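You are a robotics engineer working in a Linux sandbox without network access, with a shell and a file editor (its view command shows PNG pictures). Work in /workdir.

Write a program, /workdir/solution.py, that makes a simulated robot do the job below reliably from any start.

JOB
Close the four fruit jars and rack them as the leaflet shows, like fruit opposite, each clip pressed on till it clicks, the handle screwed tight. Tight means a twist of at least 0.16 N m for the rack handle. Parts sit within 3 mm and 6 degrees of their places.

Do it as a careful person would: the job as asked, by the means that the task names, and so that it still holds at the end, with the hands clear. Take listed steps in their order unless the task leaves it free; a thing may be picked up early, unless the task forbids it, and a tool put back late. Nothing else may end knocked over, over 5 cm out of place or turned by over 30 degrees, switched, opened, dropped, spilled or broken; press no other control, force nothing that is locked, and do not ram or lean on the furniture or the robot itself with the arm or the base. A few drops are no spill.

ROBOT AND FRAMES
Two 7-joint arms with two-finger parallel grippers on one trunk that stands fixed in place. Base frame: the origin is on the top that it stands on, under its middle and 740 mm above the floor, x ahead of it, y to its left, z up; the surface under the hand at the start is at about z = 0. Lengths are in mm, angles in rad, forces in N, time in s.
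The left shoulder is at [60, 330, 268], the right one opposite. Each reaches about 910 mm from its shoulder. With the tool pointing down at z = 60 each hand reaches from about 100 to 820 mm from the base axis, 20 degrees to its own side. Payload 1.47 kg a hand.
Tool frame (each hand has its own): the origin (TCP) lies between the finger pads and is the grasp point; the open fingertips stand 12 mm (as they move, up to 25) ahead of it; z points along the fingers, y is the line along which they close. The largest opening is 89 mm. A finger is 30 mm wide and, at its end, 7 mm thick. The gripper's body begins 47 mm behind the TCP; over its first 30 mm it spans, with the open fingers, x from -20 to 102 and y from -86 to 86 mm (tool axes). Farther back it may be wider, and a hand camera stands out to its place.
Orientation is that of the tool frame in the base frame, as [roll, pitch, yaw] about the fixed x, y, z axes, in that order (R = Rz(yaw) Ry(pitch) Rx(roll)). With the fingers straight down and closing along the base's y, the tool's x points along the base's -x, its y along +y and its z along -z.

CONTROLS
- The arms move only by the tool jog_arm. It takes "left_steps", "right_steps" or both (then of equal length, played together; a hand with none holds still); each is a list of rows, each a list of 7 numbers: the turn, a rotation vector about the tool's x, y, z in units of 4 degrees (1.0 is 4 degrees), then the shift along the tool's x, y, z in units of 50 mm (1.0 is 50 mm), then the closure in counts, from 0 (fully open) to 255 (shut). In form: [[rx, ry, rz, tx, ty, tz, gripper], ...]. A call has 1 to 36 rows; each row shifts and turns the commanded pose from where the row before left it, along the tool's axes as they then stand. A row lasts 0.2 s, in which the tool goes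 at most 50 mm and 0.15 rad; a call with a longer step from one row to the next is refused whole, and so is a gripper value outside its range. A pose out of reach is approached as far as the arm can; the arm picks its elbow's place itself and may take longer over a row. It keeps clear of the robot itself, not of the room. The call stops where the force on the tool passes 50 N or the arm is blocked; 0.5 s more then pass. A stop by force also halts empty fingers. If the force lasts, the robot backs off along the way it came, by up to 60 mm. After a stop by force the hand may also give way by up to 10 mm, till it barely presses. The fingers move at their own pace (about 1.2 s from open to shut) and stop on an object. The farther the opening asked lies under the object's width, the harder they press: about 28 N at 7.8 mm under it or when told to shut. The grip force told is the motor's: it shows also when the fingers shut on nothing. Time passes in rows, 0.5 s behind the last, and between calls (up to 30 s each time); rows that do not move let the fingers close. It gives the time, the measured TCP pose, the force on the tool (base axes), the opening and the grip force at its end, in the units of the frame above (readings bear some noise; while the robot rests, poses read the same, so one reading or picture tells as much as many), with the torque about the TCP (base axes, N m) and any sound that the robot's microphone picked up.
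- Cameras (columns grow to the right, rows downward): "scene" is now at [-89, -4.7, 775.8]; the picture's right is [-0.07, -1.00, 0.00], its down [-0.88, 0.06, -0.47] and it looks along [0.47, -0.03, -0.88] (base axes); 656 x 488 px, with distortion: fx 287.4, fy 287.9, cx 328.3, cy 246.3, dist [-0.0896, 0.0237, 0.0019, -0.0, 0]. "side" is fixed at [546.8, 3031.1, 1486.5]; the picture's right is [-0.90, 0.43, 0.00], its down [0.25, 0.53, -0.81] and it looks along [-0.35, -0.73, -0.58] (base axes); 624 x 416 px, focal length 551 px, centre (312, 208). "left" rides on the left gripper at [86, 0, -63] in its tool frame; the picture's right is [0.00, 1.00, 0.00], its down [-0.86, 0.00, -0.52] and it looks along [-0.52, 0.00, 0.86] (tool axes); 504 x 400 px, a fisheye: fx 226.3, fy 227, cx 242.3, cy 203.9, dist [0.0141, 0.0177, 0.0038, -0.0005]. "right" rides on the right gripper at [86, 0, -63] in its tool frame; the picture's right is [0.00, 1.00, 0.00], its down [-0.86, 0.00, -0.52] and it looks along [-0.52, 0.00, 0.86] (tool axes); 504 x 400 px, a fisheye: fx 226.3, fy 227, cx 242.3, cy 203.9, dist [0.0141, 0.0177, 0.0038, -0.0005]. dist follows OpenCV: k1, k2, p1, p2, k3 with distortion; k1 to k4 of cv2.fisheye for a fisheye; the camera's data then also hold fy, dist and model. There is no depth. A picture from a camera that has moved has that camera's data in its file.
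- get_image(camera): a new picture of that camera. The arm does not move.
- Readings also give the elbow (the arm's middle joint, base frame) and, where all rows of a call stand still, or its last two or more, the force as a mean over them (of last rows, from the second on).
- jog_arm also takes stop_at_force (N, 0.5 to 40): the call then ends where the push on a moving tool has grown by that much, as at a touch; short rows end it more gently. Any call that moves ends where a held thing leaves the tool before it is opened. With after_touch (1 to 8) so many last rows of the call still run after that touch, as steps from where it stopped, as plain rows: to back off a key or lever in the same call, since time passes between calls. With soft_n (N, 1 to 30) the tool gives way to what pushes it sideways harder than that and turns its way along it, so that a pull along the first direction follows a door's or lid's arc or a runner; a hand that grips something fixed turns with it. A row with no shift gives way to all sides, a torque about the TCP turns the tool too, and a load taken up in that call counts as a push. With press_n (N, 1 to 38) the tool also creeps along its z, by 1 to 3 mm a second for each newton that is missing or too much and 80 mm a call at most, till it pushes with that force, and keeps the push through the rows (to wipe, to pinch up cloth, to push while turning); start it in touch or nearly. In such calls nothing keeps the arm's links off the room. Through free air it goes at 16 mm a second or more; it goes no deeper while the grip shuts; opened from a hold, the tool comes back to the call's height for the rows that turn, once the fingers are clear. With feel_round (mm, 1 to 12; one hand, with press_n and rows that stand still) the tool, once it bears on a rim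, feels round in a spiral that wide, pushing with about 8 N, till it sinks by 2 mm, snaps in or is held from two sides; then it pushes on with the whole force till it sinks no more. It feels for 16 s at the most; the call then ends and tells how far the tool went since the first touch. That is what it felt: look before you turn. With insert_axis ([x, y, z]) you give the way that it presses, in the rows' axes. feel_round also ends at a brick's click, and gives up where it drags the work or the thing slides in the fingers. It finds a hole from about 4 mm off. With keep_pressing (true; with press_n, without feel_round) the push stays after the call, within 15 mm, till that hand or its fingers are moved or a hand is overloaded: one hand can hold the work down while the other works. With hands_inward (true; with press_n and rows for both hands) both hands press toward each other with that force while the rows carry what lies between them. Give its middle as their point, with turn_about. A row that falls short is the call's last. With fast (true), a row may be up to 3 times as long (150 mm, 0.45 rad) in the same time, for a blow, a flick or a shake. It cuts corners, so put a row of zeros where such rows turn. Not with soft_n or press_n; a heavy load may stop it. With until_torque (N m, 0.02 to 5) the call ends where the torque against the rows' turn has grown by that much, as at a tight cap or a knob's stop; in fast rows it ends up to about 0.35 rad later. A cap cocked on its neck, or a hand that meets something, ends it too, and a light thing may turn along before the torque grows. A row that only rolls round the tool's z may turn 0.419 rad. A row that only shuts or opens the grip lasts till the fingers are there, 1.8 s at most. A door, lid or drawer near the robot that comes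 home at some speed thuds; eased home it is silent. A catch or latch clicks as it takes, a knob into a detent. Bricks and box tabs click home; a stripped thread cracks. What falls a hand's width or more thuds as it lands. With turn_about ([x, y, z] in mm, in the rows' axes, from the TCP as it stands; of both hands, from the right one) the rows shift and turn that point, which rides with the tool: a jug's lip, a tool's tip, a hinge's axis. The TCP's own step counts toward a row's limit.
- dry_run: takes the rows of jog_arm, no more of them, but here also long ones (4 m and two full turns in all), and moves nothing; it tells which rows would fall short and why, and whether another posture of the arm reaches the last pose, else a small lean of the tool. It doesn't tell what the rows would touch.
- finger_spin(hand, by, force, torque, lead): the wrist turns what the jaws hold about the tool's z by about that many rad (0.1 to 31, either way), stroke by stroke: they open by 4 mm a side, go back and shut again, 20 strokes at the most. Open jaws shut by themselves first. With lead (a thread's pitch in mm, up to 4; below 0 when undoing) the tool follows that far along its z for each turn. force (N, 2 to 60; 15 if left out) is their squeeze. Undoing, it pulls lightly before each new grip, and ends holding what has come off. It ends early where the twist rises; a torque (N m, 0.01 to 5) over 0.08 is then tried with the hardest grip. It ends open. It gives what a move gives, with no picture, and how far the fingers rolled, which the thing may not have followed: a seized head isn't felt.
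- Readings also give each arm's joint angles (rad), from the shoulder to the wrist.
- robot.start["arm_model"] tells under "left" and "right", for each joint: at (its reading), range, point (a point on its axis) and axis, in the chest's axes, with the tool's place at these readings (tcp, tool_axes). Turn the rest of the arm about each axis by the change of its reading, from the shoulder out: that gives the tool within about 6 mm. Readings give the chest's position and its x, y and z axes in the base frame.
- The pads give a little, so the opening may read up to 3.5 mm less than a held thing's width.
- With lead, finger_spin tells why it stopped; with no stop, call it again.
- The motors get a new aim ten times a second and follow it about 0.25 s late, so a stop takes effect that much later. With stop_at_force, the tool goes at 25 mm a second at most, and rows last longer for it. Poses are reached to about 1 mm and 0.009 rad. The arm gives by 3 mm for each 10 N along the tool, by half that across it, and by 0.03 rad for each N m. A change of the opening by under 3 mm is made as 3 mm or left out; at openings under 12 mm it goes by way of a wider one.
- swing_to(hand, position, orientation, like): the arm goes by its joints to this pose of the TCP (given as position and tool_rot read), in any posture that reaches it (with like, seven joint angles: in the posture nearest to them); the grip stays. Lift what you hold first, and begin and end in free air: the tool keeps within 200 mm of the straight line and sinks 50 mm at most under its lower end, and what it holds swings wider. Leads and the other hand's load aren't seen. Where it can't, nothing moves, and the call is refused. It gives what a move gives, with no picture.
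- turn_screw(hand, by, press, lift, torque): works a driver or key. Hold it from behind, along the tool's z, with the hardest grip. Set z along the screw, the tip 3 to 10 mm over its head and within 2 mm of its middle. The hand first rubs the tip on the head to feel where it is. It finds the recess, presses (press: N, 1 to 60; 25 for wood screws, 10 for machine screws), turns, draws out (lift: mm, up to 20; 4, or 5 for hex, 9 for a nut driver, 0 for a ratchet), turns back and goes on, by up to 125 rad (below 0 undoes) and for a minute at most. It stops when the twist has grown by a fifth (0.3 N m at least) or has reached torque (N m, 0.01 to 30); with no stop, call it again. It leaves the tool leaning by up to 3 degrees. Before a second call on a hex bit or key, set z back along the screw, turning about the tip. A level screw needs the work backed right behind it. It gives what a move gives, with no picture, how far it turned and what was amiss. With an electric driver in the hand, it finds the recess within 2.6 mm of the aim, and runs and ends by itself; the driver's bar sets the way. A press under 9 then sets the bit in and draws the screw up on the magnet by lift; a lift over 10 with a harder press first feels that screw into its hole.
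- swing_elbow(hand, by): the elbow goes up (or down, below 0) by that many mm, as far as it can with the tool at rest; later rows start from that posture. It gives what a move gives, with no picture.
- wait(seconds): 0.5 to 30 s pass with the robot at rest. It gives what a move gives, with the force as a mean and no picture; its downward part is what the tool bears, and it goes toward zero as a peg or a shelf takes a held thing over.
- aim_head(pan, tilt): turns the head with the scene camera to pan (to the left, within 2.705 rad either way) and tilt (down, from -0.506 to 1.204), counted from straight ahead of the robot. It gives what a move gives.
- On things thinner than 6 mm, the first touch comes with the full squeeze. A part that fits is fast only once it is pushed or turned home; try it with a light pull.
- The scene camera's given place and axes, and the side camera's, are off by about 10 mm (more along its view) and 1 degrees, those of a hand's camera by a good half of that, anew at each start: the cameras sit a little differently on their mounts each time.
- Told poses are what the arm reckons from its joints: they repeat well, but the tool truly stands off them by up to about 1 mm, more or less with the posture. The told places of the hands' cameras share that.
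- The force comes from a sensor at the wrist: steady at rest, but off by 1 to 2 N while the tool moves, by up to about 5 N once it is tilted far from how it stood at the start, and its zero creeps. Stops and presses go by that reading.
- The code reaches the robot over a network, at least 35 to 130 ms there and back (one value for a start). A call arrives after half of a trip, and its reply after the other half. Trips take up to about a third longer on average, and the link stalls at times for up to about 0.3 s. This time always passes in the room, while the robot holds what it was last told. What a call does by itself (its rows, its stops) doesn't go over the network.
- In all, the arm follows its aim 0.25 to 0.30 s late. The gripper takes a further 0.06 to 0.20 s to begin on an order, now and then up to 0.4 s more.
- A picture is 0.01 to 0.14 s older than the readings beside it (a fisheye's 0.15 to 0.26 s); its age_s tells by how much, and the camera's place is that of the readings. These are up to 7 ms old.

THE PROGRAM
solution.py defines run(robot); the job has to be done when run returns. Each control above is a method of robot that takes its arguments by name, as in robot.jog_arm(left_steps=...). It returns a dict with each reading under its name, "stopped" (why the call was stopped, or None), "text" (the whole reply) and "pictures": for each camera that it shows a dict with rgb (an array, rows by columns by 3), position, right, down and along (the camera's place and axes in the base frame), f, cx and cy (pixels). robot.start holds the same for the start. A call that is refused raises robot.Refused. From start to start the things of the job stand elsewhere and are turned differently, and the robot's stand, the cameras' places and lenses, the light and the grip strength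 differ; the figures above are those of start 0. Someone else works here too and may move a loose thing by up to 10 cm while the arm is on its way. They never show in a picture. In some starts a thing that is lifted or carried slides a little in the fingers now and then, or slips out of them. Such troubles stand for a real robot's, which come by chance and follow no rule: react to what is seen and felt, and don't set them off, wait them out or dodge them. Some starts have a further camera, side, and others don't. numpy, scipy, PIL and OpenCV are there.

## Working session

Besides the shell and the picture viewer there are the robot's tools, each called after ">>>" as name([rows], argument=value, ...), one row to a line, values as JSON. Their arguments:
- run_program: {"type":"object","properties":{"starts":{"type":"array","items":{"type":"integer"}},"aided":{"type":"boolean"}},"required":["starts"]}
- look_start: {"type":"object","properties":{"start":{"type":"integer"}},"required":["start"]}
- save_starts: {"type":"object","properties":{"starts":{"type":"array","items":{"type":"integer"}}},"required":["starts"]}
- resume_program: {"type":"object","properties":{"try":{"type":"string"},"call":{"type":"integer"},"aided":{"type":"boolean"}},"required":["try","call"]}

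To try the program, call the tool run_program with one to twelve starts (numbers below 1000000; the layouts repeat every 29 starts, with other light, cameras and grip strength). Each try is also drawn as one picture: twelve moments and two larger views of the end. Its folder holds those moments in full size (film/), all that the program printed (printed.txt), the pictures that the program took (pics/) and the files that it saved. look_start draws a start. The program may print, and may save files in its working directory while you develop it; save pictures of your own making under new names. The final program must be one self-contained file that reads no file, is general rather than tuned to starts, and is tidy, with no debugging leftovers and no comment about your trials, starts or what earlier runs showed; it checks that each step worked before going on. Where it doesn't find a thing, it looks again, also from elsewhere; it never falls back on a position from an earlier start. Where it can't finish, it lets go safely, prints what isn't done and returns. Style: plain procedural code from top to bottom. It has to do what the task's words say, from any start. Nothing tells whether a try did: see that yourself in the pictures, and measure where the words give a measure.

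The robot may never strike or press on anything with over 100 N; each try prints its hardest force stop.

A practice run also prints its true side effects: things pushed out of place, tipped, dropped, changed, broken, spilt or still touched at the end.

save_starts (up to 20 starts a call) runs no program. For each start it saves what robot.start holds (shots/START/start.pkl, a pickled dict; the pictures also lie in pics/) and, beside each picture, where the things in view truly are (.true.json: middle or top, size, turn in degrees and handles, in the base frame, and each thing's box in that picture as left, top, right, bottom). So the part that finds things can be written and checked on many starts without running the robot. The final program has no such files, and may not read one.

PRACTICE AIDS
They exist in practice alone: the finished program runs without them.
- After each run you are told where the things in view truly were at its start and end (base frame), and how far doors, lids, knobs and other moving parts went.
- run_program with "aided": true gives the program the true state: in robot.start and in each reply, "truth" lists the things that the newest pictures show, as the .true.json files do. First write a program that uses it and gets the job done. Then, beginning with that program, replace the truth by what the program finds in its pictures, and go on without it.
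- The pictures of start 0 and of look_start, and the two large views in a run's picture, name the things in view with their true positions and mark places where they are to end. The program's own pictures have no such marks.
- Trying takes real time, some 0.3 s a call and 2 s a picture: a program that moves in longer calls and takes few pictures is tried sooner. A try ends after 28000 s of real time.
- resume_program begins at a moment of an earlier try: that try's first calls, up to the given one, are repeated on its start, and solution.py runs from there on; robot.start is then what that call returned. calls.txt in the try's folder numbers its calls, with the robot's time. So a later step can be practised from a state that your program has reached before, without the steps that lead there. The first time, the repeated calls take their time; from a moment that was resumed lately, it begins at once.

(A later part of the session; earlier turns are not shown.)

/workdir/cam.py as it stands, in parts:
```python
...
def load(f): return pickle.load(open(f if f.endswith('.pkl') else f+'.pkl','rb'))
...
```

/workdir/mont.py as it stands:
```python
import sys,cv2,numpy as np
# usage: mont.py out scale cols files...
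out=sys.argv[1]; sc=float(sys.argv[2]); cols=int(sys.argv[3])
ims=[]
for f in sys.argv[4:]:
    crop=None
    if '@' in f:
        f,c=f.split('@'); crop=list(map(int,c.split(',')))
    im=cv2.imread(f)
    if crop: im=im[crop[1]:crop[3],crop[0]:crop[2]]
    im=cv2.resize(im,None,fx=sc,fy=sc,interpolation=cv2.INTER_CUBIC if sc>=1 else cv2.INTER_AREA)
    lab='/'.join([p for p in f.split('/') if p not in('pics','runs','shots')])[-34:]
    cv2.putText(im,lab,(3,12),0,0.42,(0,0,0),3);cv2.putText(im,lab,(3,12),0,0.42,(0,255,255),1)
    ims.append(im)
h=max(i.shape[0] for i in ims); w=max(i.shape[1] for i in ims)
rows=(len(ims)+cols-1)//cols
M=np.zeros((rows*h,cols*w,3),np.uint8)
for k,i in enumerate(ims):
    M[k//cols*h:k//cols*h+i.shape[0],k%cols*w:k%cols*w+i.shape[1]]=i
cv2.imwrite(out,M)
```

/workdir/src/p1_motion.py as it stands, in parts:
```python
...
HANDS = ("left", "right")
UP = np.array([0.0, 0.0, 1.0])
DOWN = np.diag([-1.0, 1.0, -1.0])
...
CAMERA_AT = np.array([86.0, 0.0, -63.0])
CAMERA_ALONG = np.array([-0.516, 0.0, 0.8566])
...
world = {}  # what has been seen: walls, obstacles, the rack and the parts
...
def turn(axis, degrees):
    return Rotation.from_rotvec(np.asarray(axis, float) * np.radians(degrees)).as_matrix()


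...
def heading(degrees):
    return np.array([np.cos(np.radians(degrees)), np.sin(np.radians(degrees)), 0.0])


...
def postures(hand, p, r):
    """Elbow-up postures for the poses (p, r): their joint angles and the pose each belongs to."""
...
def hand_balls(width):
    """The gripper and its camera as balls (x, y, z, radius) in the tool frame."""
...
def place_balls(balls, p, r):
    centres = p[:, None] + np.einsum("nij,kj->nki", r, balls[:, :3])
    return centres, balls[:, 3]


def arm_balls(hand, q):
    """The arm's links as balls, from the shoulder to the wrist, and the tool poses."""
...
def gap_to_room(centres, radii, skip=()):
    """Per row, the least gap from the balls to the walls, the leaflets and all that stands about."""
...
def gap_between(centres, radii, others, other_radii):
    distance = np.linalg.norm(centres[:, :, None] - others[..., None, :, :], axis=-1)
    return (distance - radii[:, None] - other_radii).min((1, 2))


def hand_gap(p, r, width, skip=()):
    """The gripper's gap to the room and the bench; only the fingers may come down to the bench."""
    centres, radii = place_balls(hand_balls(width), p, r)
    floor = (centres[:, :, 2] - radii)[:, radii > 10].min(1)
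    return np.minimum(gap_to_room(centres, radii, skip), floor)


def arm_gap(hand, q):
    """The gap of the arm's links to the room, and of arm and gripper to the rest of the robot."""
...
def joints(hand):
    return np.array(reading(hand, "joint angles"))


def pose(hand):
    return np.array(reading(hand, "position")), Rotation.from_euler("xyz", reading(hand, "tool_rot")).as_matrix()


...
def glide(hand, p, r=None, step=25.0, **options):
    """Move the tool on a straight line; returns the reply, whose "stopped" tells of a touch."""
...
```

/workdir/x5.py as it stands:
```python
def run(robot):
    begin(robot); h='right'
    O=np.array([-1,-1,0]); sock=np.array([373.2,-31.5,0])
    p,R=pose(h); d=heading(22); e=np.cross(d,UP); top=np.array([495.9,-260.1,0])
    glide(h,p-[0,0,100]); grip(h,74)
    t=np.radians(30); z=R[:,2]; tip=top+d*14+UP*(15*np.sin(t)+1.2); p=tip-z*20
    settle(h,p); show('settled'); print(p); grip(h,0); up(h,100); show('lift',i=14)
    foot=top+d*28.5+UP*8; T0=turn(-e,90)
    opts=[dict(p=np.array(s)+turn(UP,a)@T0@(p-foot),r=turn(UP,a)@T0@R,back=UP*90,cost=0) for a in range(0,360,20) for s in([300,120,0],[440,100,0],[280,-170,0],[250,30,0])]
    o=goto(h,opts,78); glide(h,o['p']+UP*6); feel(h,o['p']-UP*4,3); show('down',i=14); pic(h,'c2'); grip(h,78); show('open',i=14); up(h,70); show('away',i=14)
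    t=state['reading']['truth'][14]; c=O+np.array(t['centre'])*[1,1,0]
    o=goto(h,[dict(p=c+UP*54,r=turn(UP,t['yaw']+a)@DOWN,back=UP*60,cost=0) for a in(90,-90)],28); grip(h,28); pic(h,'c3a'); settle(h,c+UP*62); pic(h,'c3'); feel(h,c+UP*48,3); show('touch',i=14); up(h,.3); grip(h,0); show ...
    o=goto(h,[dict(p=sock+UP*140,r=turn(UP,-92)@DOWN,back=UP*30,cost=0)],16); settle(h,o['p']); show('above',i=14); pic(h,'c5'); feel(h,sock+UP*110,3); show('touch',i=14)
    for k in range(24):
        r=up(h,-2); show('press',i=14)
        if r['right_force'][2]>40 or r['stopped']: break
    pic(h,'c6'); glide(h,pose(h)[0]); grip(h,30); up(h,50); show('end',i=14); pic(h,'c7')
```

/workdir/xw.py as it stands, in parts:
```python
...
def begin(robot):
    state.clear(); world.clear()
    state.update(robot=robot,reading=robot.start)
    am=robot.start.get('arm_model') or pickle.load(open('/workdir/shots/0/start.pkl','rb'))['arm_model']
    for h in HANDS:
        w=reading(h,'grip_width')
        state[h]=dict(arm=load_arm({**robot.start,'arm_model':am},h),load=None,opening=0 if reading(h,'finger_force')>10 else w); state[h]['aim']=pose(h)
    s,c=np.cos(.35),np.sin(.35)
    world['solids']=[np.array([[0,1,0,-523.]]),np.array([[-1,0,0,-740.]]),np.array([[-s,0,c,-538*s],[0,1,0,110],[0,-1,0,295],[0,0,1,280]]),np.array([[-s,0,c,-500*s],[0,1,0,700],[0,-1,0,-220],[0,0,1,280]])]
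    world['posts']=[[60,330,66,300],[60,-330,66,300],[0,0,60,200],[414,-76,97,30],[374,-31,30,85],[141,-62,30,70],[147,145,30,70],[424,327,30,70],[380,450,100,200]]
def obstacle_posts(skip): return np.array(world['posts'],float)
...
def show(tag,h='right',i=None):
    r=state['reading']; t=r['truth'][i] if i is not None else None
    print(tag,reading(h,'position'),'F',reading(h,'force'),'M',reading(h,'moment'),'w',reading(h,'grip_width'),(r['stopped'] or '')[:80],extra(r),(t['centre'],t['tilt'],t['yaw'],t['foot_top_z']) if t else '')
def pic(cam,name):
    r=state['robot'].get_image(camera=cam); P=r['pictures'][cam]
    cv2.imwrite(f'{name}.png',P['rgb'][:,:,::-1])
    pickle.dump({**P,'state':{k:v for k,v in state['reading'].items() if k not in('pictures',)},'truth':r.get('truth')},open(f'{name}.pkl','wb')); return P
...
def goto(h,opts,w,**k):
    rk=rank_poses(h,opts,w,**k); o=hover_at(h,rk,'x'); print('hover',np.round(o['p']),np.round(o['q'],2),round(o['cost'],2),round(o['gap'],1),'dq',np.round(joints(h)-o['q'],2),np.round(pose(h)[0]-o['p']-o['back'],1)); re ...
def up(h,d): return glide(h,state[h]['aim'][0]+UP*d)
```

```bash
cd /workdir && python mont.py v/a.png 1.3 2 start0/pics/000_scene.png start0/pics/000_right.png start0/pics/000_left.png start0/pics/000_side.png && cat > dbg1.py <<'E'
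exec(open('src/p1_motion.py').read()); exec(open('xw.py').read())
class R: pass
rb=R(); rb.start=pickle.load(open('shots/0/start.pkl','rb')); begin(rb); h='right'
d=heading(22); e=np.cross(d,UP); top=np.array([495.9,-260.1,0])
P=pickle.load(open(sorted(__import__('glob').glob('runs/012_start0/*.pkl'))[-1],'rb'))
print(P['state']['right_tool_rot'],P['state']['right_position'])
Rr=Rotation.from_euler('xyz',P['state']['right_tool_rot']).as_matrix(); print(np.round(Rr,2))
t=np.radians(30); z=Rr[:,2]; tip=top+d*14+UP*(15*np.sin(t)+1.2); p=tip-z*20
foot=top+d*28.5+UP*8; T0=turn(-e,90)
print('d->',T0@d, np.round(T0@Rr,2), T0@(p-foot))
opts=[dict(p=np.array(s)+turn(UP,a)@T0@(p-foot),r=turn(UP,a)@T0@Rr,back=UP*90,cost=0) for a in range(0,360,20) for s in([300,120,0],[440,100,0],[280,-170,0],[250,30,0])]
pp=np.array([o['p'] for o in opts]); rr=np.array([o['r'] for o in opts])
print(np.round(hand_gap(pp,rr,78)))
q,i=postures(h,pp,rr); print(len(q),np.unique(i)); print(np.round(arm_gap(h,q)))
E
python dbg1.py
```

```text
[3.141, 0.522, -2.759] [500.1, -258.3, 126.9]
[[-0.8  -0.37  0.46]
 [-0.32  0.93  0.19]
 [-0.5   0.   -0.87]]
d-> [ 1.17785466e-16  1.15404540e-16 -1.00000000e+00] [[-0.46 -0.37 -0.8 ]
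 [-0.19  0.93 -0.32]
 [ 0.87 -0.   -0.5 ]] [16.72241018  6.75834853 24.47230074]
[ 24.  -7.   5.  -6.  24. -21. -23.  18.  24. -17. -28.  24.  24.  13.
  -5.  11.  24.  17.  -3.  10.  11.  24.   2. -21.   8.  24. -13. -21.
 -22.  24.   2.   8. -19.  13.  24.  -3.  12.   1.  24. -18.  13. -14.
  18. -30.  24. -38.  24. -12.  23. -19.  24.  -3. -22.   1.  24.  -3.
 -28.   4.  16.  -4.   4. -26.  -1. -35.  22. -48.  -5. -41.  24. -47.
  -5.  -7.]
327 [ 2  3  6  7 10 11 14 15 18 19 20 21 22 23 24 25 26 27 28 29 30 31 32 33
 34 35 36 37 39 40 41 43 44 45 46 47 48 49 50 51 52 53 54 55 56 57 58 59
 60 61 62 63 64 65 66 67 68 70 71]
[ -20.  -19.  -29.  -55.  -55.  -55.  -55.  -16.  -20.  -31.  -19.  -24.
  -70.  -41.  -15.  -26.  -20.  -27.  -63.  -18.  -57.  -16.  -18.  -18.
  -18.  -36.  -19.  -20.  -48.  -19.  -33.  -62.  -17.  -17.  -17.  -41.
  -18.  -58.  -21.  -21.  -21.  -33.  -74.  -19.  -19.  -19.  -44.  -40.
  -14.  -91.  -63.  -63.  -63.  -45.  -16.  -19.  -29.  -16.  -16.  -16.
  -21.  -16.  -63.  -20.  -20.  -20.  -27.  -40.  -93.  -49.  -49.  -49.
  -49.  -49.  -49.  -92.  -21.  -21.  -21.  -60.  -20.  -37.  -76.  -52.
  -38.  -38.  -19.  -19.  -19.  -37.  -20.  -73. -102.  -20.  -20.  -20.
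  -41.  -20.  -57.  -26. -106.  -20.  -20.  -20.  -21.  -29.  -20.  -25.
  -72.  -73.  -21.  -41.  -41.  -41.  -58.  -30.  -78.  -25.  -18.  -18.
  -18.  -40.  -19.  -40.  -21. -119.  -18.  -38.  -18.  -38.  -19.  -19.
  -20.  -47.  -59.  -96.  -96.  -96. -109.  -96.  -96.  -96.  -50.  -63.
  -50.  -63.  -50.  -50.  -50.  -17.  -17.  -17.  -21.  -18.  -21.  -73.
  -57.  -57.  -57.  -84.  -57.  -57.  -43.  -16.  -20.  -94.  -21.  -18.
  -21.  -21.  -60.  -21.  -43.  -20.  -36.  -21.  -38.  -77.  -21.  -18.
  -16.  -21. -100.  -78.  -15.  -15.  -15.  -20.  -16.  -16.  -20.  -18.
  -18.  -18.  -21.  -19.  -18.  -21.  -93.  -21.  -16.  -16.  -16.  -21.
  -21.  -17.  -17.  -20.  -19.  -19.  -49.  -49.  -20.  -20.  -20.  -20.
  -58.  -14.  -76.  -14.  -14.  -20.  -15.  -17.  -18.  -18.  -18.  -20.
  -19.  -19.  -20.  -21.  -28.  -28.  -28. -102.  -28.  -28.  -28.  -35.
  -15.  -15.  -15.  -21.  -17. -110.  -15.  -15.  -15.  -21.  -16.  -16.
  -19.  -20.  -24.  -24.  -24.  -21.  -20.  -38.  -18.  -36.  -90.  -90.
  -90.  -90.  -90.  -90.  -90.  -16.  -16.  -16.  -20.  -17. -113.  -17.
  -17.  -17.  -20.  -18.  -18.  -20.  -21.  -59.  -59.  -59.  -20.  -57.
  -16.  -61. -129. -129. -129. -129. -129. -129.  -18.  -18.  -18.  -32.
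  -19.  -86.  -21.  -19.  -19.  -19.  -17.  -20.  -28.  -19.  -76.  -76.
  -76.  -24.  -50.  -14.  -54.  -38.  -19.  -40.  -20.  -54.  -54.  -54.
  -21.  -65.  -17.]
```

View /workdir/v/a.png

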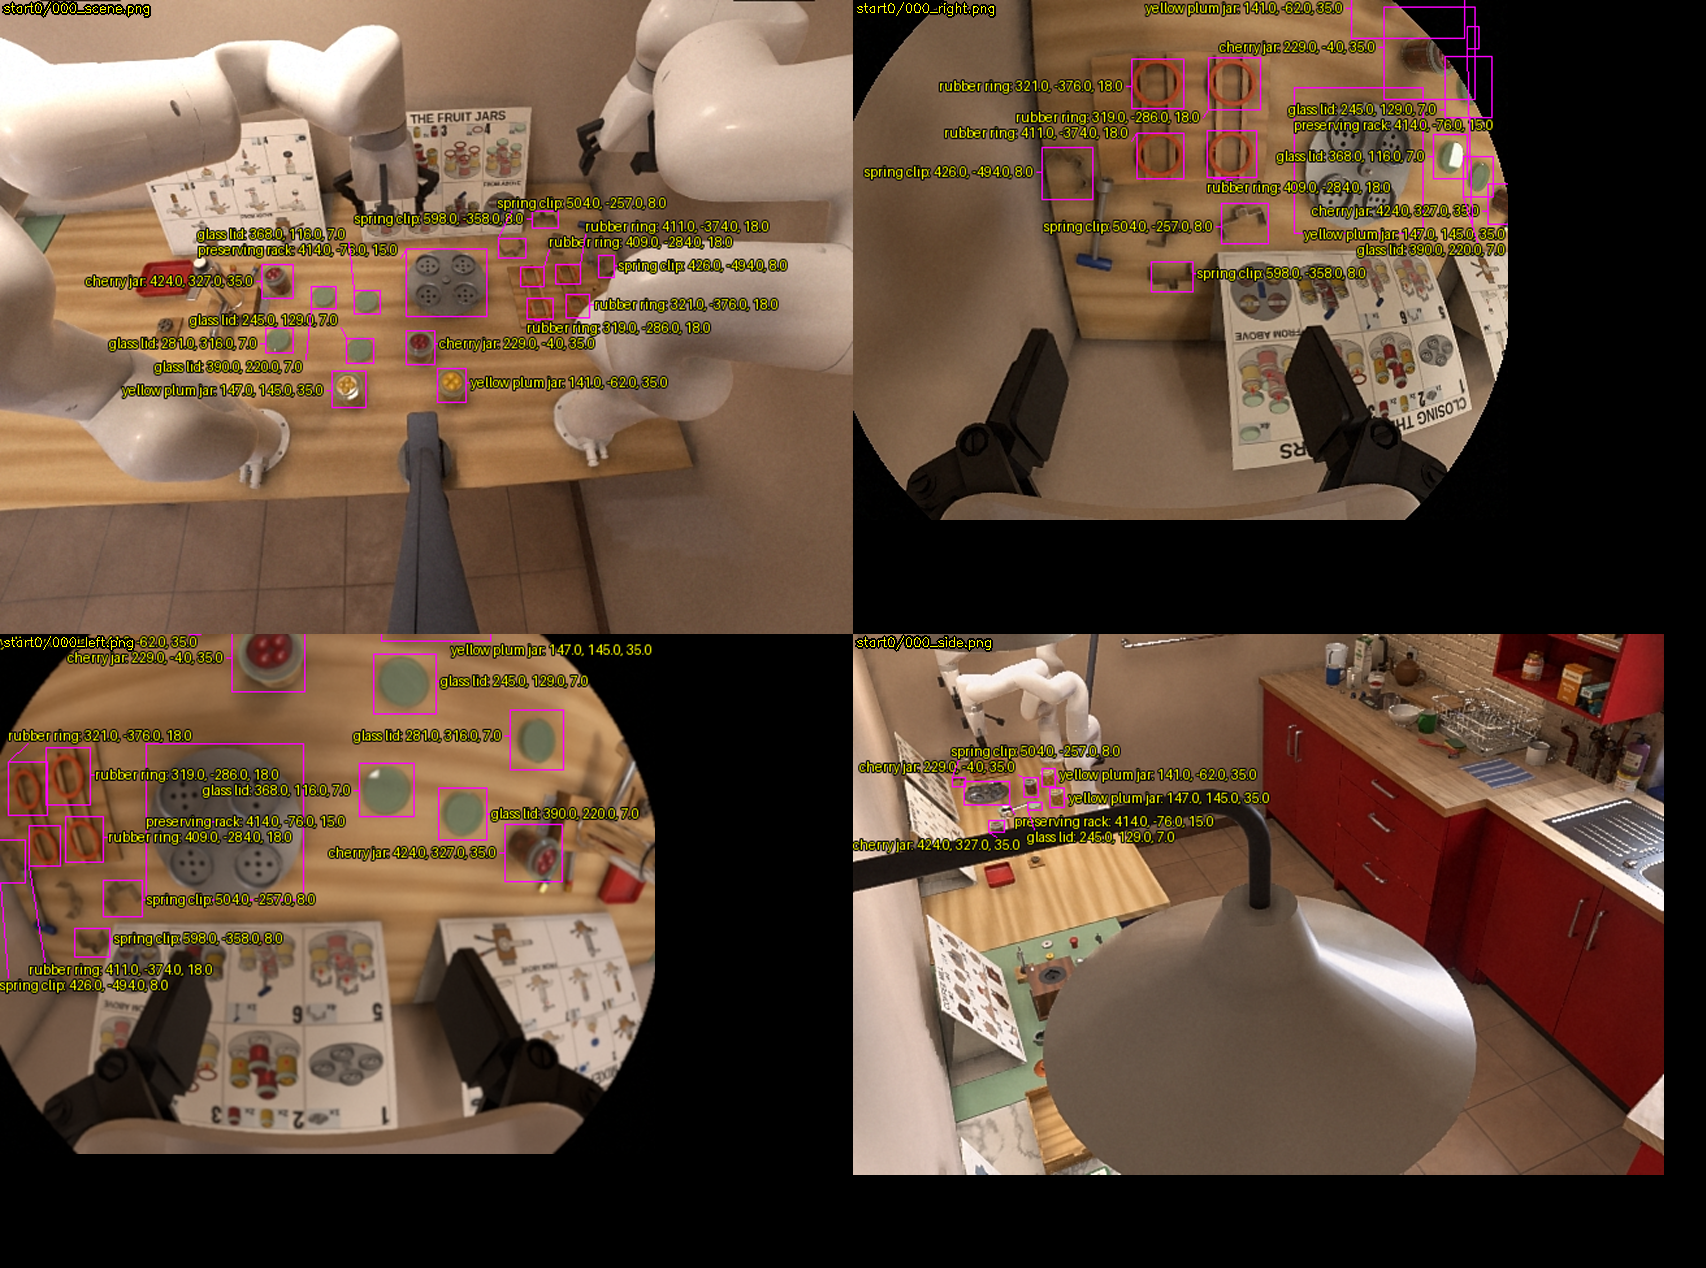

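```bash
cd /workdir && cat >> dbg1.py <<'E'
def terms(hand,q):
    centres, radii, p, r = arm_balls(hand, q)
    t=[gap_to_room(centres[:, 2:], radii[2:])-8, (centres[:, 4:, 2] - radii[4:]).min(1) - 8]
    balls = hand_balls(60)
    grip, grip_radii = place_balls(balls[balls[:, 3] > 10], p, r)
    whole, whole_radii = np.concatenate([centres[:, 2:], grip], 1), np.r_[radii[2:], grip_radii]
    t+=[gap_between(whole[:, 10:], whole_radii[10:], centres[:, :5], radii[:5]) - 8, gap_between(grip, grip_radii, centres[:, 5:12], radii[5:12])]
    other = HANDS[hand == "left"]
    links, link_radii, other_p, other_r = arm_balls(other, joints(other))
    fingers, finger_radii = place_balls(balls[balls[:, 3] > 10], other_p, other_r)
    mast = np.array([[-0.15 * z + 20, 0, z] for z in range(150, 850, 70)])
    rest = np.concatenate([links[0], fingers[0], mast])
    t+=[gap_between(whole, whole_radii, rest, np.r_[link_radii, finger_radii, [55] * len(mast)]) - 25]
    return np.round(np.array(t).T)
print(terms(h,q[::25])); print(terms(h,joints(h)[None]),terms('left',joints('left')[None]))
print(np.round(arm_balls(h,joints(h))[0][0]))
E
python dbg1.py | tail -36
```

```text
  -19.  -86.  -21.  -19.  -19.  -19.  -17.  -20.  -28.  -19.  -76.  -76.
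  -76.  -24.  -50.  -14.  -54.  -38.  -19.  -40.  -20.  -54.  -54.  -54.
  -21.  -65.  -17.]
[[ -20.   70.  209.  121.   69.]
 [ -19.   23.  184.   26.  -36.]
 [ -17.   70.  335.  114.  -63.]
 [ -49.   70.  292.  136.  -92.]
 [ -19.   70.  269.  144. -106.]
 [ -21.   70.  262.  143. -119.]
 [ -17.   70.  259.  144.    7.]
 [ -21.   32.  162.   42.   11.]
 [ -16.   70.   33.  145.  110.]
 [ -18.   70.  203.  141.    5.]
 [ -16.   70.  122.  143.   89.]
 [ -17.   70.  199.  136.   35.]
 [ -19.   70.  189.  132.  170.]
 [ -21.   70.  267.  111.  -65.]]
[[-18. 373. 173. 127.  92.]] [[-13. 399. 258. 135. 138.]]
[[  60. -330.  268.]
 [ 133. -286.  268.]
 [ 112. -251.  337.]
 [  46. -258.  384.]
 [  10. -247.  431.]
 [  -6. -220.  483.]
 [  30. -212.  540.]
 [   0. -287.  569.]
 [  85. -285.  630.]
 [ 153. -248.  603.]
 [ 211. -264.  593.]
 [ 261. -286.  587.]
 [ 283. -361.  581.]
 [ 335. -384.  575.]
 [ 359. -329.  575.]
 [ 429. -360.  603.]
 [ 429. -360.  568.]
 [ 429. -360.  523.]]
```

```bash
cd /workdir && sed -i 's/\[60,330,66,300\],\[60,-330,66,300\]/[60,330,66,190],[60,-330,66,190]/' xw.py && python - <<'E'
s=open('x5.py').read()
s=s.replace("    O=np.array","    goto('left',[dict(p=np.array([330,520,420.]),r=turn(UP,a)@DOWN,back=UP*0,cost=0) for a in range(0,360,45)],88)\n    O=np.array",1)
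open('x5.py','w').write(s)
E
cat src/p1_motion.py xw.py x5.py > solution.py
```

```text
(no output)
```

>>> resume_program(try="runs/012_start0", call=128, aided=true)

```text
start 0: the program ran to its end; ended at 228 s after 48 calls; force stops 0; side effects: none; picture: runs/015_start0/film.png
truly, at the start (base frame, mm): preserving rack middle [414.0, -76.0, 15.0], turned -93.0 degrees; cherry jar middle [229.0, -4.0, 35.0], turned 7.0 degrees; rubber ring middle [319.0, -286.0, 18.0], turned -89.0 degrees; glass lid middle [245.0, 129.0, 7.0], turned 82.0 degrees; yellow plum jar middle [141.0, -62.0, 35.0], turned -44.0 degrees; rubber ring middle [321.0, -376.0, 18.0], turned -89.0 degrees; glass lid middle [281.0, 316.0, 7.0], turned -94.0 degrees; cherry jar middle [424.0, 327.0, 35.0], turned -137.0 degrees; rubber ring middle [409.0, -284.0, 18.0], turned -89.0 degrees; glass lid middle [368.0, 116.0, 7.0], turned 90.0 degrees; yellow plum jar middle [147.0, 145.0, 35.0], turned 39.0 degrees; rubber ring middle [411.0, -374.0, 18.0], turned -89.0 degrees; glass lid middle [390.0, 220.0, 7.0], turned -173.0 degrees; spring clip middle [598.0, -358.0, 8.0], turned 96.0 degrees; spring clip middle [504.0, -257.0, 8.0], turned -68.0 degrees; spring clip middle [426.0, -494.0, 8.0], turned -141.0 degrees
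truly, at the end (base frame, mm): preserving rack middle [414.0, -76.0, 15.0], turned -93.0 degrees; cherry jar middle [374.0, -30.0, 43.0], turned 8.0 degrees; rubber ring middle [374.0, -31.0, 70.0], turned -89.0 degrees; glass lid middle [245.0, 129.0, 7.0], turned 82.0 degrees; yellow plum jar middle [141.0, -62.0, 35.0], turned -44.0 degrees; rubber ring middle [147.0, 145.0, 62.0], turned -95.0 degrees; glass lid middle [281.0, 316.0, 7.0], turned -94.0 degrees; cherry jar middle [424.0, 327.0, 35.0], turned -137.0 degrees; rubber ring middle [142.0, -62.0, 62.0], turned -89.0 degrees; glass lid middle [374.0, -31.0, 78.0], turned 91.0 degrees; yellow plum jar middle [147.0, 145.0, 35.0], turned 39.0 degrees; rubber ring middle [410.0, -367.0, 18.0], turned -91.0 degrees; glass lid middle [390.0, 220.0, 7.0], turned -173.0 degrees; spring clip middle [598.0, -358.0, 8.0], turned 96.0 degrees; spring clip middle [374.0, -30.0, 79.0], turned 178.0 degrees; spring clip middle [426.0, -494.0, 8.0], turned -141.0 degrees
 [440.  98.  54.] [ 0.85  0.46  0.    1.76 -0.    0.92  1.51] 0.54 49.6 dq [-0.01 -0.    0.01  0.01 -0.   -0.01  0.  ] [ 0.3 -0.4  0.9]
touch [440.6, 98.1, 54.1] F [-0.7, 0.0, 1.0] M [-0.03, -0.09, 0.0] w 27.5 stopped in row 6 (right hand): the force on the tool changed by as much as was a [] ([441.0, 100.0, 21.0], 0, 52.0, [0.0, 42.0])
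grip [439.8, 97.9, 54.2] F [-0.9, 0.4, 1.0] M [-0.02, -0.09, 0.01] w 14.8  [] ([441.0, 98.0, 21.0], 0, 52.0, [0.0, 42.0])
hover [373. -32. 140.] [ 0.76 -0.05  0.    2.28 -0.    0.92 -0.77] 0.69 30.2 dq [-0.1   0.    0.1  -0.    0.01  0.   -0.  ] [ 0.3 -0.1  0.3]
above [373.4, -31.7, 140.3] F [-0.4, 0.4, 0.1] M [-0.06, -0.05, 0.0] w 14.8  [] ([374.0, -32.0, 107.0], 0, 178.0, [86.0, 128.0])
touch [373.1, -30.9, 113.5] F [-0.3, 0.0, 0.5] M [-0.01, -0.03, 0.0] w 14.8 stopped in row 15 (right hand): the force on the tool changed by as much as was  [] ([374.0, -31.0, 80.0], 0, 178.0, [59.0, 102.0])
press [373.4, -30.7, 113.4] F [-1.2, -0.8, 4.0] M [-0.06, 0.04, 0.0] w 14.8  [] ([374.0, -31.0, 80.0], 0, 178.0, [59.0, 102.0])
press [373.6, -30.4, 113.4] F [-1.4, -1.1, 7.8] M [-0.08, 0.05, 0.0] w 14.8  [] ([374.0, -30.0, 80.0], 0, 178.0, [59.0, 102.0])
press [373.6, -30.3, 113.3] F [-2.6, -2.0, 11.4] M [-0.14, 0.08, 0.01] w 14.8  [] ([374.0, -30.0, 80.0], 0, 178.0, [59.0, 102.0])
press [373.8, -30.2, 113.3] F [-4.1, -3.6, 15.7] M [-0.17, 0.12, 0.0] w 14.8  [] ([374.0, -30.0, 80.0], 0, 178.0, [59.0, 101.0])
press [374.1, -29.7, 113.2] F [-5.8, -4.9, 19.8] M [-0.18, 0.12, 0.0] w 14.8  [] ([375.0, -29.0, 80.0], 0, 178.0, [59.0, 101.0])
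press [373.5, -30.1, 112.6] F [-7.3, -5.7, 22.3] M [-0.27, 0.19, 0.02] w 14.8  [] ([374.0, -30.0, 79.0], 0, 178.0, [58.0, 101.0])
press [373.7, -29.7, 112.6] F [-8.5, -7.2, 26.7] M [-0.31, 0.22, -0.01] w 14.8  [] ([374.0, -30.0, 79.0], 1, 178.0, [58.0, 101.0])
press [373.7, -29.6, 112.6] F [-9.9, -7.4, 30.2] M [-0.29, 0.27, -0.03] w 14.8  [] ([374.0, -30.0, 79.0], 1, 178.0, [58.0, 101.0])
press [373.9, -29.5, 112.5] F [-11.4, -8.5, 34.4] M [-0.33, 0.31, -0.03] w 14.8  [] ([374.0, -29.0, 79.0], 1, 178.0, [58.0, 101.0])
press [374.4, -29.1, 112.6] F [-12.5, -10.0, 38.5] M [-0.38, 0.38, -0.05] w 15.1  [] ([375.0, -29.0, 80.0], 1, 177.0, [58.0, 101.0])
press [374.7, -28.6, 112.6] F [-14.0, -11.2, 42.6] M [-0.44, 0.46, -0.06] w 15.1  [] ([375.0, -29.0, 80.0], 2, 177.0, [58.0, 102.0])
end [374.5, -29.0, 162.5] F [-0.5, 0.2, -0.3] M [-0.04, -0.07, 0.0] w 29.9  [] ([374.0, -30.0, 79.0], 0, 178.0, [58.0, 100.0])
```

```bash
cd /workdir && cat runs/015_start0/printed.txt | cut -c1-260 | head -12; grep -i -n "click\|sound\|heard" runs/015_start0/*.txt | head; tail -30 runs/015_start0/calls.txt | cut -c1-200; python mont.py v/a.png 1.3 3 runs/015_start0/c{2,3a,3,4,5,6}.png
```

```text
hover [330. 520. 420.] [-0.61 -0.45  0.    1.92 -0.    1.67  1.74] 0.27 200.0 dq [-0.  0.  0. -0.  0.  0. -0.] [0.2 0.3 0.2]
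settled [500.0, -258.6, 25.8] F [-0.1, 0.0, 0.2] M [-0.01, 0.0, -0.01] w 74.5  [] 
[ 499.59782152 -258.59309746   26.016493  ]
lift [500.1, -258.9, 126.4] F [0.1, -0.3, -0.3] M [0.04, 0.01, 0.02] w 64.4  [] ([504.0, -258.0, 109.0], 90, -68.0, [101.0, 117.0])
hover [426. 111.  25.] [ 1.23  0.74  0.    1.55 -0.98  1.45  2.34] 1.85 24.6 dq [-0.02 -0.    0.02  0.   -0.01  0.   -0.  ] [0.6 0.  1. ]
down [426.1, 111.1, 23.9] F [0.0, -0.7, 0.2] M [0.0, 0.0, 0.05] w 64.4 stopped in row 5 (right hand): the force on the tool changed by as much as was a [] ([441.0, 99.0, 21.0], 0, 52.0, [0.0, 42.0])
open [426.1, 111.1, 23.8] F [0.3, -0.8, -0.4] M [0.02, -0.01, 0.05] w 78.4  [] ([441.0, 99.0, 21.0], 0, 52.0, [0.0, 42.0])
away [425.4, 110.9, 93.6] F [0.5, -1.0, -0.7] M [0.0, -0.03, 0.05] w 78.4  [] ([441.0, 99.0, 21.0], 0, 52.0, [0.0, 42.0])
hover [440.  98.  54.] [ 0.85  0.46  0.    1.76 -0.    0.92  1.51] 0.54 49.6 dq [-0.01 -0.    0.01  0.01 -0.   -0.01  0.  ] [ 0.3 -0.4  0.9]
touch [440.6, 98.1, 54.1] F [-0.7, 0.0, 1.0] M [-0.03, -0.09, 0.0] w 27.5 stopped in row 6 (right hand): the force on the tool changed by as much as was a [] ([441.0, 100.0, 21.0], 0, 52.0, [0.0, 42.0])
grip [439.8, 97.9, 54.2] F [-0.9, 0.4, 1.0] M [-0.02, -0.09, 0.01] w 14.8  [] ([441.0, 98.0, 21.0], 0, 52.0, [0.0, 42.0])
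hover [373. -32. 140.] [ 0.76 -0.05  0.    2.28 -0.    0.92 -0.77] 0.69 30.2 dq [-0.1   0.    0.1  -0.    0.01  0.   -0.  ] [ 0.3 -0.1  0.3]
147 198.1 s get_image
148 199.3 s jog_arm
149 199.4 s get_image
150 201.3 s jog_arm
151 202.1 s jog_arm
152 203.5 s jog_arm
153 205.2 s jog_arm
154 205.3 s get_image
155 208.7 s swing_to
156 209.7 s jog_arm
157 210.5 s jog_arm
158 211.4 s jog_arm
159 211.4 s get_image
160 215.1 s jog_arm
161 215.9 s jog_arm
162 216.8 s jog_arm
163 217.6 s jog_arm
164 218.4 s jog_arm
165 219.3 s jog_arm
166 220.1 s jog_arm
167 220.9 s jog_arm
168 221.8 s jog_arm
169 222.6 s jog_arm
170 223.4 s jog_arm
171 224.2 s jog_arm
172 224.3 s get_image
173 225.2 s jog_arm
174 226.4 s jog_arm
175 227.4 s jog_arm
176 227.5 s get_image
```

View /workdir/v/a.png

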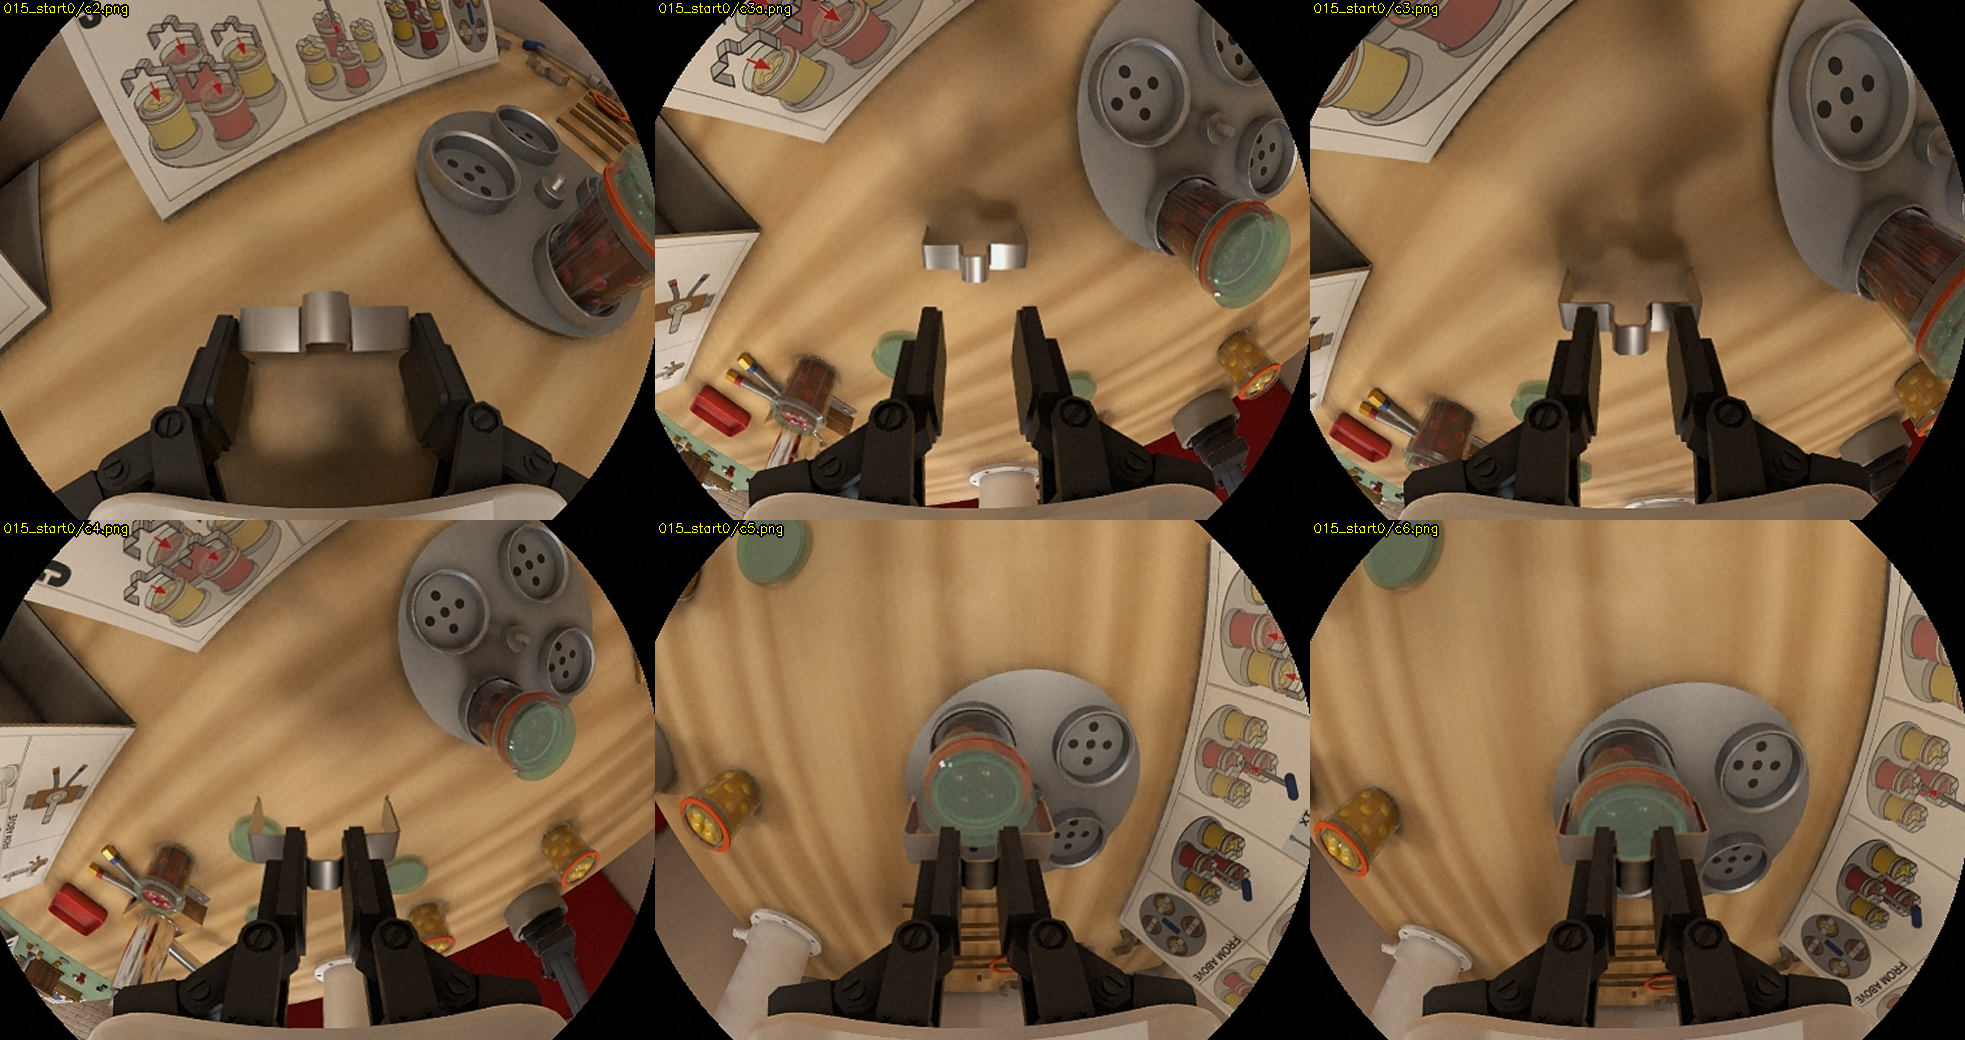

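```bash
cd /workdir && cat > x6.py <<'E'
def run(robot):
    begin(robot); h='right'
    p,R=pose(h)
    for k in range(14):
        r=up(h,-1.5); show('press',i=14); print({k:v for k,v in r.items() if not k.startswith(('left','right','chest','head')) and k not in('truth','text','pictures')})
    print(r['text'])
    glide(h,pose(h)[0]); show('relax',i=14)
    for k in range(8):
        r=up(h,1); show('pull',i=14)
E
cat src/p1_motion.py xw.py x6.py > solution.py
```

```text
(no output)
```

>>> resume_program(try="runs/015_start0", call=160, aided=true)

```text
start 0: the program ran to its end; ended at 234 s after 23 calls; force stops 0; side effects: canning clip1 is still touched; picture: runs/016_start0/film.png
truly, at the start (base frame, mm): preserving rack middle [414.0, -76.0, 15.0], turned -93.0 degrees; cherry jar middle [229.0, -4.0, 35.0], turned 7.0 degrees; rubber ring middle [319.0, -286.0, 18.0], turned -89.0 degrees; glass lid middle [245.0, 129.0, 7.0], turned 82.0 degrees; yellow plum jar middle [141.0, -62.0, 35.0], turned -44.0 degrees; rubber ring middle [321.0, -376.0, 18.0], turned -89.0 degrees; glass lid middle [281.0, 316.0, 7.0], turned -94.0 degrees; cherry jar middle [424.0, 327.0, 35.0], turned -137.0 degrees; rubber ring middle [409.0, -284.0, 18.0], turned -89.0 degrees; glass lid middle [368.0, 116.0, 7.0], turned 90.0 degrees; yellow plum jar middle [147.0, 145.0, 35.0], turned 39.0 degrees; rubber ring middle [411.0, -374.0, 18.0], turned -89.0 degrees; glass lid middle [390.0, 220.0, 7.0], turned -173.0 degrees; spring clip middle [598.0, -358.0, 8.0], turned 96.0 degrees; spring clip middle [504.0, -257.0, 8.0], turned -68.0 degrees; spring clip middle [426.0, -494.0, 8.0], turned -141.0 degrees
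truly, at the end (base frame, mm): preserving rack middle [414.0, -76.0, 15.0], turned -93.0 degrees; cherry jar middle [374.0, -30.0, 50.0], turned 7.0 degrees; rubber ring middle [375.0, -31.0, 77.0], turned -90.0 degrees; glass lid middle [245.0, 129.0, 7.0], turned 82.0 degrees; yellow plum jar middle [141.0, -62.0, 35.0], turned -44.0 degrees; rubber ring middle [147.0, 145.0, 62.0], turned -95.0 degrees; glass lid middle [281.0, 316.0, 7.0], turned -94.0 degrees; cherry jar middle [424.0, 327.0, 35.0], turned -137.0 degrees; rubber ring middle [142.0, -62.0, 62.0], turned -89.0 degrees; glass lid middle [374.0, -30.0, 86.0], turned 91.0 degrees; yellow plum jar middle [147.0, 145.0, 35.0], turned 39.0 degrees; rubber ring middle [410.0, -367.0, 18.0], turned -91.0 degrees; glass lid middle [390.0, 220.0, 7.0], turned -173.0 degrees; spring clip middle [598.0, -358.0, 8.0], turned 96.0 degrees; spring clip middle [374.0, -30.0, 87.0], turned 178.0 degrees; spring clip middle [426.0, -494.0, 8.0], turned -141.0 degrees
, 1, 178.0, [58.0, 101.0])
{'stopped': None, 'time': 224.3}
press [374.0, -29.5, 112.5] F [-11.2, -8.4, 34.6] M [-0.32, 0.3, -0.04] w 14.8  [] ([374.0, -29.0, 79.0], 1, 178.0, [58.0, 101.0])
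{'stopped': None, 'time': 225.1}
press [374.1, -29.2, 112.5] F [-12.0, -9.1, 36.6] M [-0.35, 0.33, -0.05] w 14.8  [] ([375.0, -29.0, 80.0], 1, 177.0, [58.0, 101.0])
{'stopped': None, 'time': 225.9}
press [374.4, -28.9, 112.5] F [-13.1, -10.6, 40.7] M [-0.4, 0.41, -0.07] w 15.1  [] ([375.0, -29.0, 80.0], 1, 177.0, [58.0, 102.0])
{'stopped': None, 'time': 226.8}
time: 226.8
left_position: [329.7, 519.7, 420.7]
left_tool_rot: [-3.141, -0.001, 2.358]
left_force: [0.1, 0.5, 0.1]
left_moment: [-0.08, 0.01, 0.0]
left_grip_width: 88.7
left_finger_force: 0.0
left_joint angles: [-0.616, -0.443, 0.003, 1.913, 0.0, 1.674, 1.744]
left_elbow: [-4.0, 285.0, 555.1]
right_position: [374.4, -28.9, 112.5]
right_tool_rot: [-3.14, 0.0, 1.531]
right_force: [-13.1, -10.6, 40.7]
right_moment: [-0.4, 0.41, -0.07]
right_grip_width: 15.1
right_finger_force: 28.3
right_joint angles: [0.656, 0.059, 0.106, 2.334, -0.007, 0.75, -0.763]
right_elbow: [112.0, -282.8, 557.0]
right joints allow a turn about the tool's z of: [3.84, -2.269]
chest position: [-0.0, -0.0, 268.1]
chest axes: [[1.0, 0.0, 0.0005], [0.0, 1.0, 0.0], [-0.0005, 0.0, 1.0]]
head pan, tilt: [-0.066, 1.084]
relax [373.9, -29.4, 112.5] F [-0.8, -0.1, 0.9] M [0.08, -0.11, 0.0] w 14.8  [] ([375.0, -29.0, 80.0], 1, 178.0, [58.0, 101.0])
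pull [373.8, -29.7, 112.5] F [-0.5, 0.1, -2.1] M [0.04, -0.12, 0.0] w 14.8  [] ([374.0, -30.0, 80.0], 1, 178.0, [58.0, 101.0])
pull [373.7, -29.8, 113.6] F [-0.6, 0.2, -3.1] M [-0.03, -0.09, 0.0] w 14.8  [] ([374.0, -30.0, 81.0], 1, 178.0, [59.0, 102.0])
pull [373.9, -29.6, 114.8] F [-0.3, 0.3, -3.1] M [-0.05, -0.05, 0.0] w 14.8  [] ([374.0, -30.0, 82.0], 1, 178.0, [60.0, 104.0])
pull [373.6, -29.6, 115.8] F [-0.3, 0.1, -3.0] M [-0.02, -0.05, 0.0] w 14.8  [] ([374.0, -30.0, 83.0], 1, 178.0, [61.0, 105.0])
pull [373.8, -29.6, 116.8] F [-0.5, 0.2, -2.8] M [-0.02, -0.07, 0.0] w 14.8  [] ([374.0, -30.0, 84.0], 1, 178.0, [62.0, 106.0])
pull [373.8, -29.5, 117.7] F [-0.5, 0.2, -2.9] M [-0.02, -0.08, 0.0] w 14.8  [] ([374.0, -30.0, 85.0], 1, 178.0, [63.0, 107.0])
pull [374.0, -29.3, 118.9] F [-0.3, 0.2, -2.8] M [-0.03, -0.04, 0.0] w 14.8  [] ([374.0, -30.0, 86.0], 1, 178.0, [64.0, 108.0])
pull [373.9, -29.5, 119.7] F [-0.4, 0.3, -3.1] M [-0.04, -0.06, 0.0] w 14.8  [] ([374.0, -30.0, 87.0], 1, 178.0, [65.0, 109.0])
```

```bash
cd /workdir && cat runs/016_start0/printed.txt | cut -c1-220 | head -34
```

```text
press [373.1, -30.9, 113.5] F [-0.6, -0.4, 2.4] M [-0.02, 0.0, 0.0] w 14.8  [] ([374.0, -31.0, 80.0], 0, 178.0, [59.0, 102.0])
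{'stopped': None, 'time': 215.9}
press [373.5, -30.5, 113.4] F [-1.8, -1.3, 6.3] M [-0.06, 0.05, 0.0] w 14.8  [] ([374.0, -30.0, 80.0], 0, 178.0, [59.0, 102.0])
{'stopped': None, 'time': 216.8}
press [373.4, -30.5, 113.4] F [-1.0, -0.7, 7.5] M [-0.08, 0.06, 0.0] w 14.8  [] ([374.0, -30.0, 80.0], 0, 178.0, [59.0, 102.0])
{'stopped': None, 'time': 217.6}
press [373.6, -30.4, 113.5] F [-2.3, -1.9, 11.5] M [-0.11, 0.09, 0.0] w 14.8  [] ([374.0, -30.0, 80.0], 0, 178.0, [59.0, 102.0])
{'stopped': None, 'time': 218.4}
press [373.8, -30.2, 113.5] F [-3.1, -2.7, 13.6] M [-0.13, 0.11, 0.0] w 14.8  [] ([374.0, -30.0, 80.0], 0, 178.0, [59.0, 101.0])
{'stopped': None, 'time': 219.3}
press [373.9, -30.0, 113.4] F [-4.9, -4.4, 18.0] M [-0.17, 0.15, 0.0] w 14.8  [] ([375.0, -30.0, 80.0], 0, 178.0, [59.0, 101.0])
{'stopped': None, 'time': 220.1}
press [374.0, -29.8, 113.2] F [-5.7, -4.9, 19.9] M [-0.15, 0.12, -0.01] w 14.8  [] ([375.0, -29.0, 80.0], 0, 178.0, [59.0, 101.0])
{'stopped': None, 'time': 220.9}
press [373.4, -30.1, 112.5] F [-7.1, -4.7, 21.0] M [-0.23, 0.16, -0.01] w 14.8  [] ([374.0, -30.0, 79.0], 0, 178.0, [58.0, 101.0])
{'stopped': None, 'time': 221.8, 'heard': 'snap'}
press [373.4, -29.8, 112.5] F [-7.6, -6.5, 24.8] M [-0.27, 0.18, -0.02] w 14.8  [] ([374.0, -30.0, 79.0], 0, 178.0, [58.0, 101.0])
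{'stopped': None, 'time': 222.6}
press [373.8, -29.7, 112.5] F [-9.1, -7.9, 28.9] M [-0.31, 0.24, -0.04] w 14.8  [] ([374.0, -30.0, 79.0], 1, 178.0, [58.0, 101.0])
{'stopped': None, 'time': 223.4}
press [373.8, -29.7, 112.5] F [-9.9, -7.5, 30.5] M [-0.28, 0.26, -0.05] w 14.8  [] ([374.0, -30.0, 79.0], 1, 178.0, [58.0, 101.0])
{'stopped': None, 'time': 224.3}
press [374.0, -29.5, 112.5] F [-11.2, -8.4, 34.6] M [-0.32, 0.3, -0.04] w 14.8  [] ([374.0, -29.0, 79.0], 1, 178.0, [58.0, 101.0])
{'stopped': None, 'time': 225.1}
press [374.1, -29.2, 112.5] F [-12.0, -9.1, 36.6] M [-0.35, 0.33, -0.05] w 14.8  [] ([375.0, -29.0, 80.0], 1, 177.0, [58.0, 101.0])
{'stopped': None, 'time': 225.9}
press [374.4, -28.9, 112.5] F [-13.1, -10.6, 40.7] M [-0.4, 0.41, -0.07] w 15.1  [] ([375.0, -29.0, 80.0], 1, 177.0, [58.0, 102.0])
{'stopped': None, 'time': 226.8}
time: 226.8
left_position: [329.7, 519.7, 420.7]
left_tool_rot: [-3.141, -0.001, 2.358]
left_force: [0.1, 0.5, 0.1]
left_moment: [-0.08, 0.01, 0.0]
left_grip_width: 88.7
```

```bash
cd /workdir
cat > x7.py <<'E'
def views(h,c,hs,name):
    for k,(a,d) in enumerate(hs):
        opts=[]
        for da in range(-30,31,15):
            R=turn(UP,a+da)@DOWN; cam=c-R@CAMERA_ALONG*d
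            opts.append(dict(p=cam-R@CAMERA_AT,r=R,back=UP*0,cost=abs(da)/30))
        try:
            goto(h,opts,30); pic(h,f'{name}{k}')
        except Trouble as t: print(k,t)
def run(robot):
    begin(robot); h='right'; up(h,80)
    world['posts'][4][3]=101
    views(h,np.array([490,-455,10.]),[(0,190),(-45,190),(-90,190),(-135,190),(-90,160)],'h')
E
cat src/p1_motion.py xw.py x7.py > solution.py
```

```text
(no output)
```

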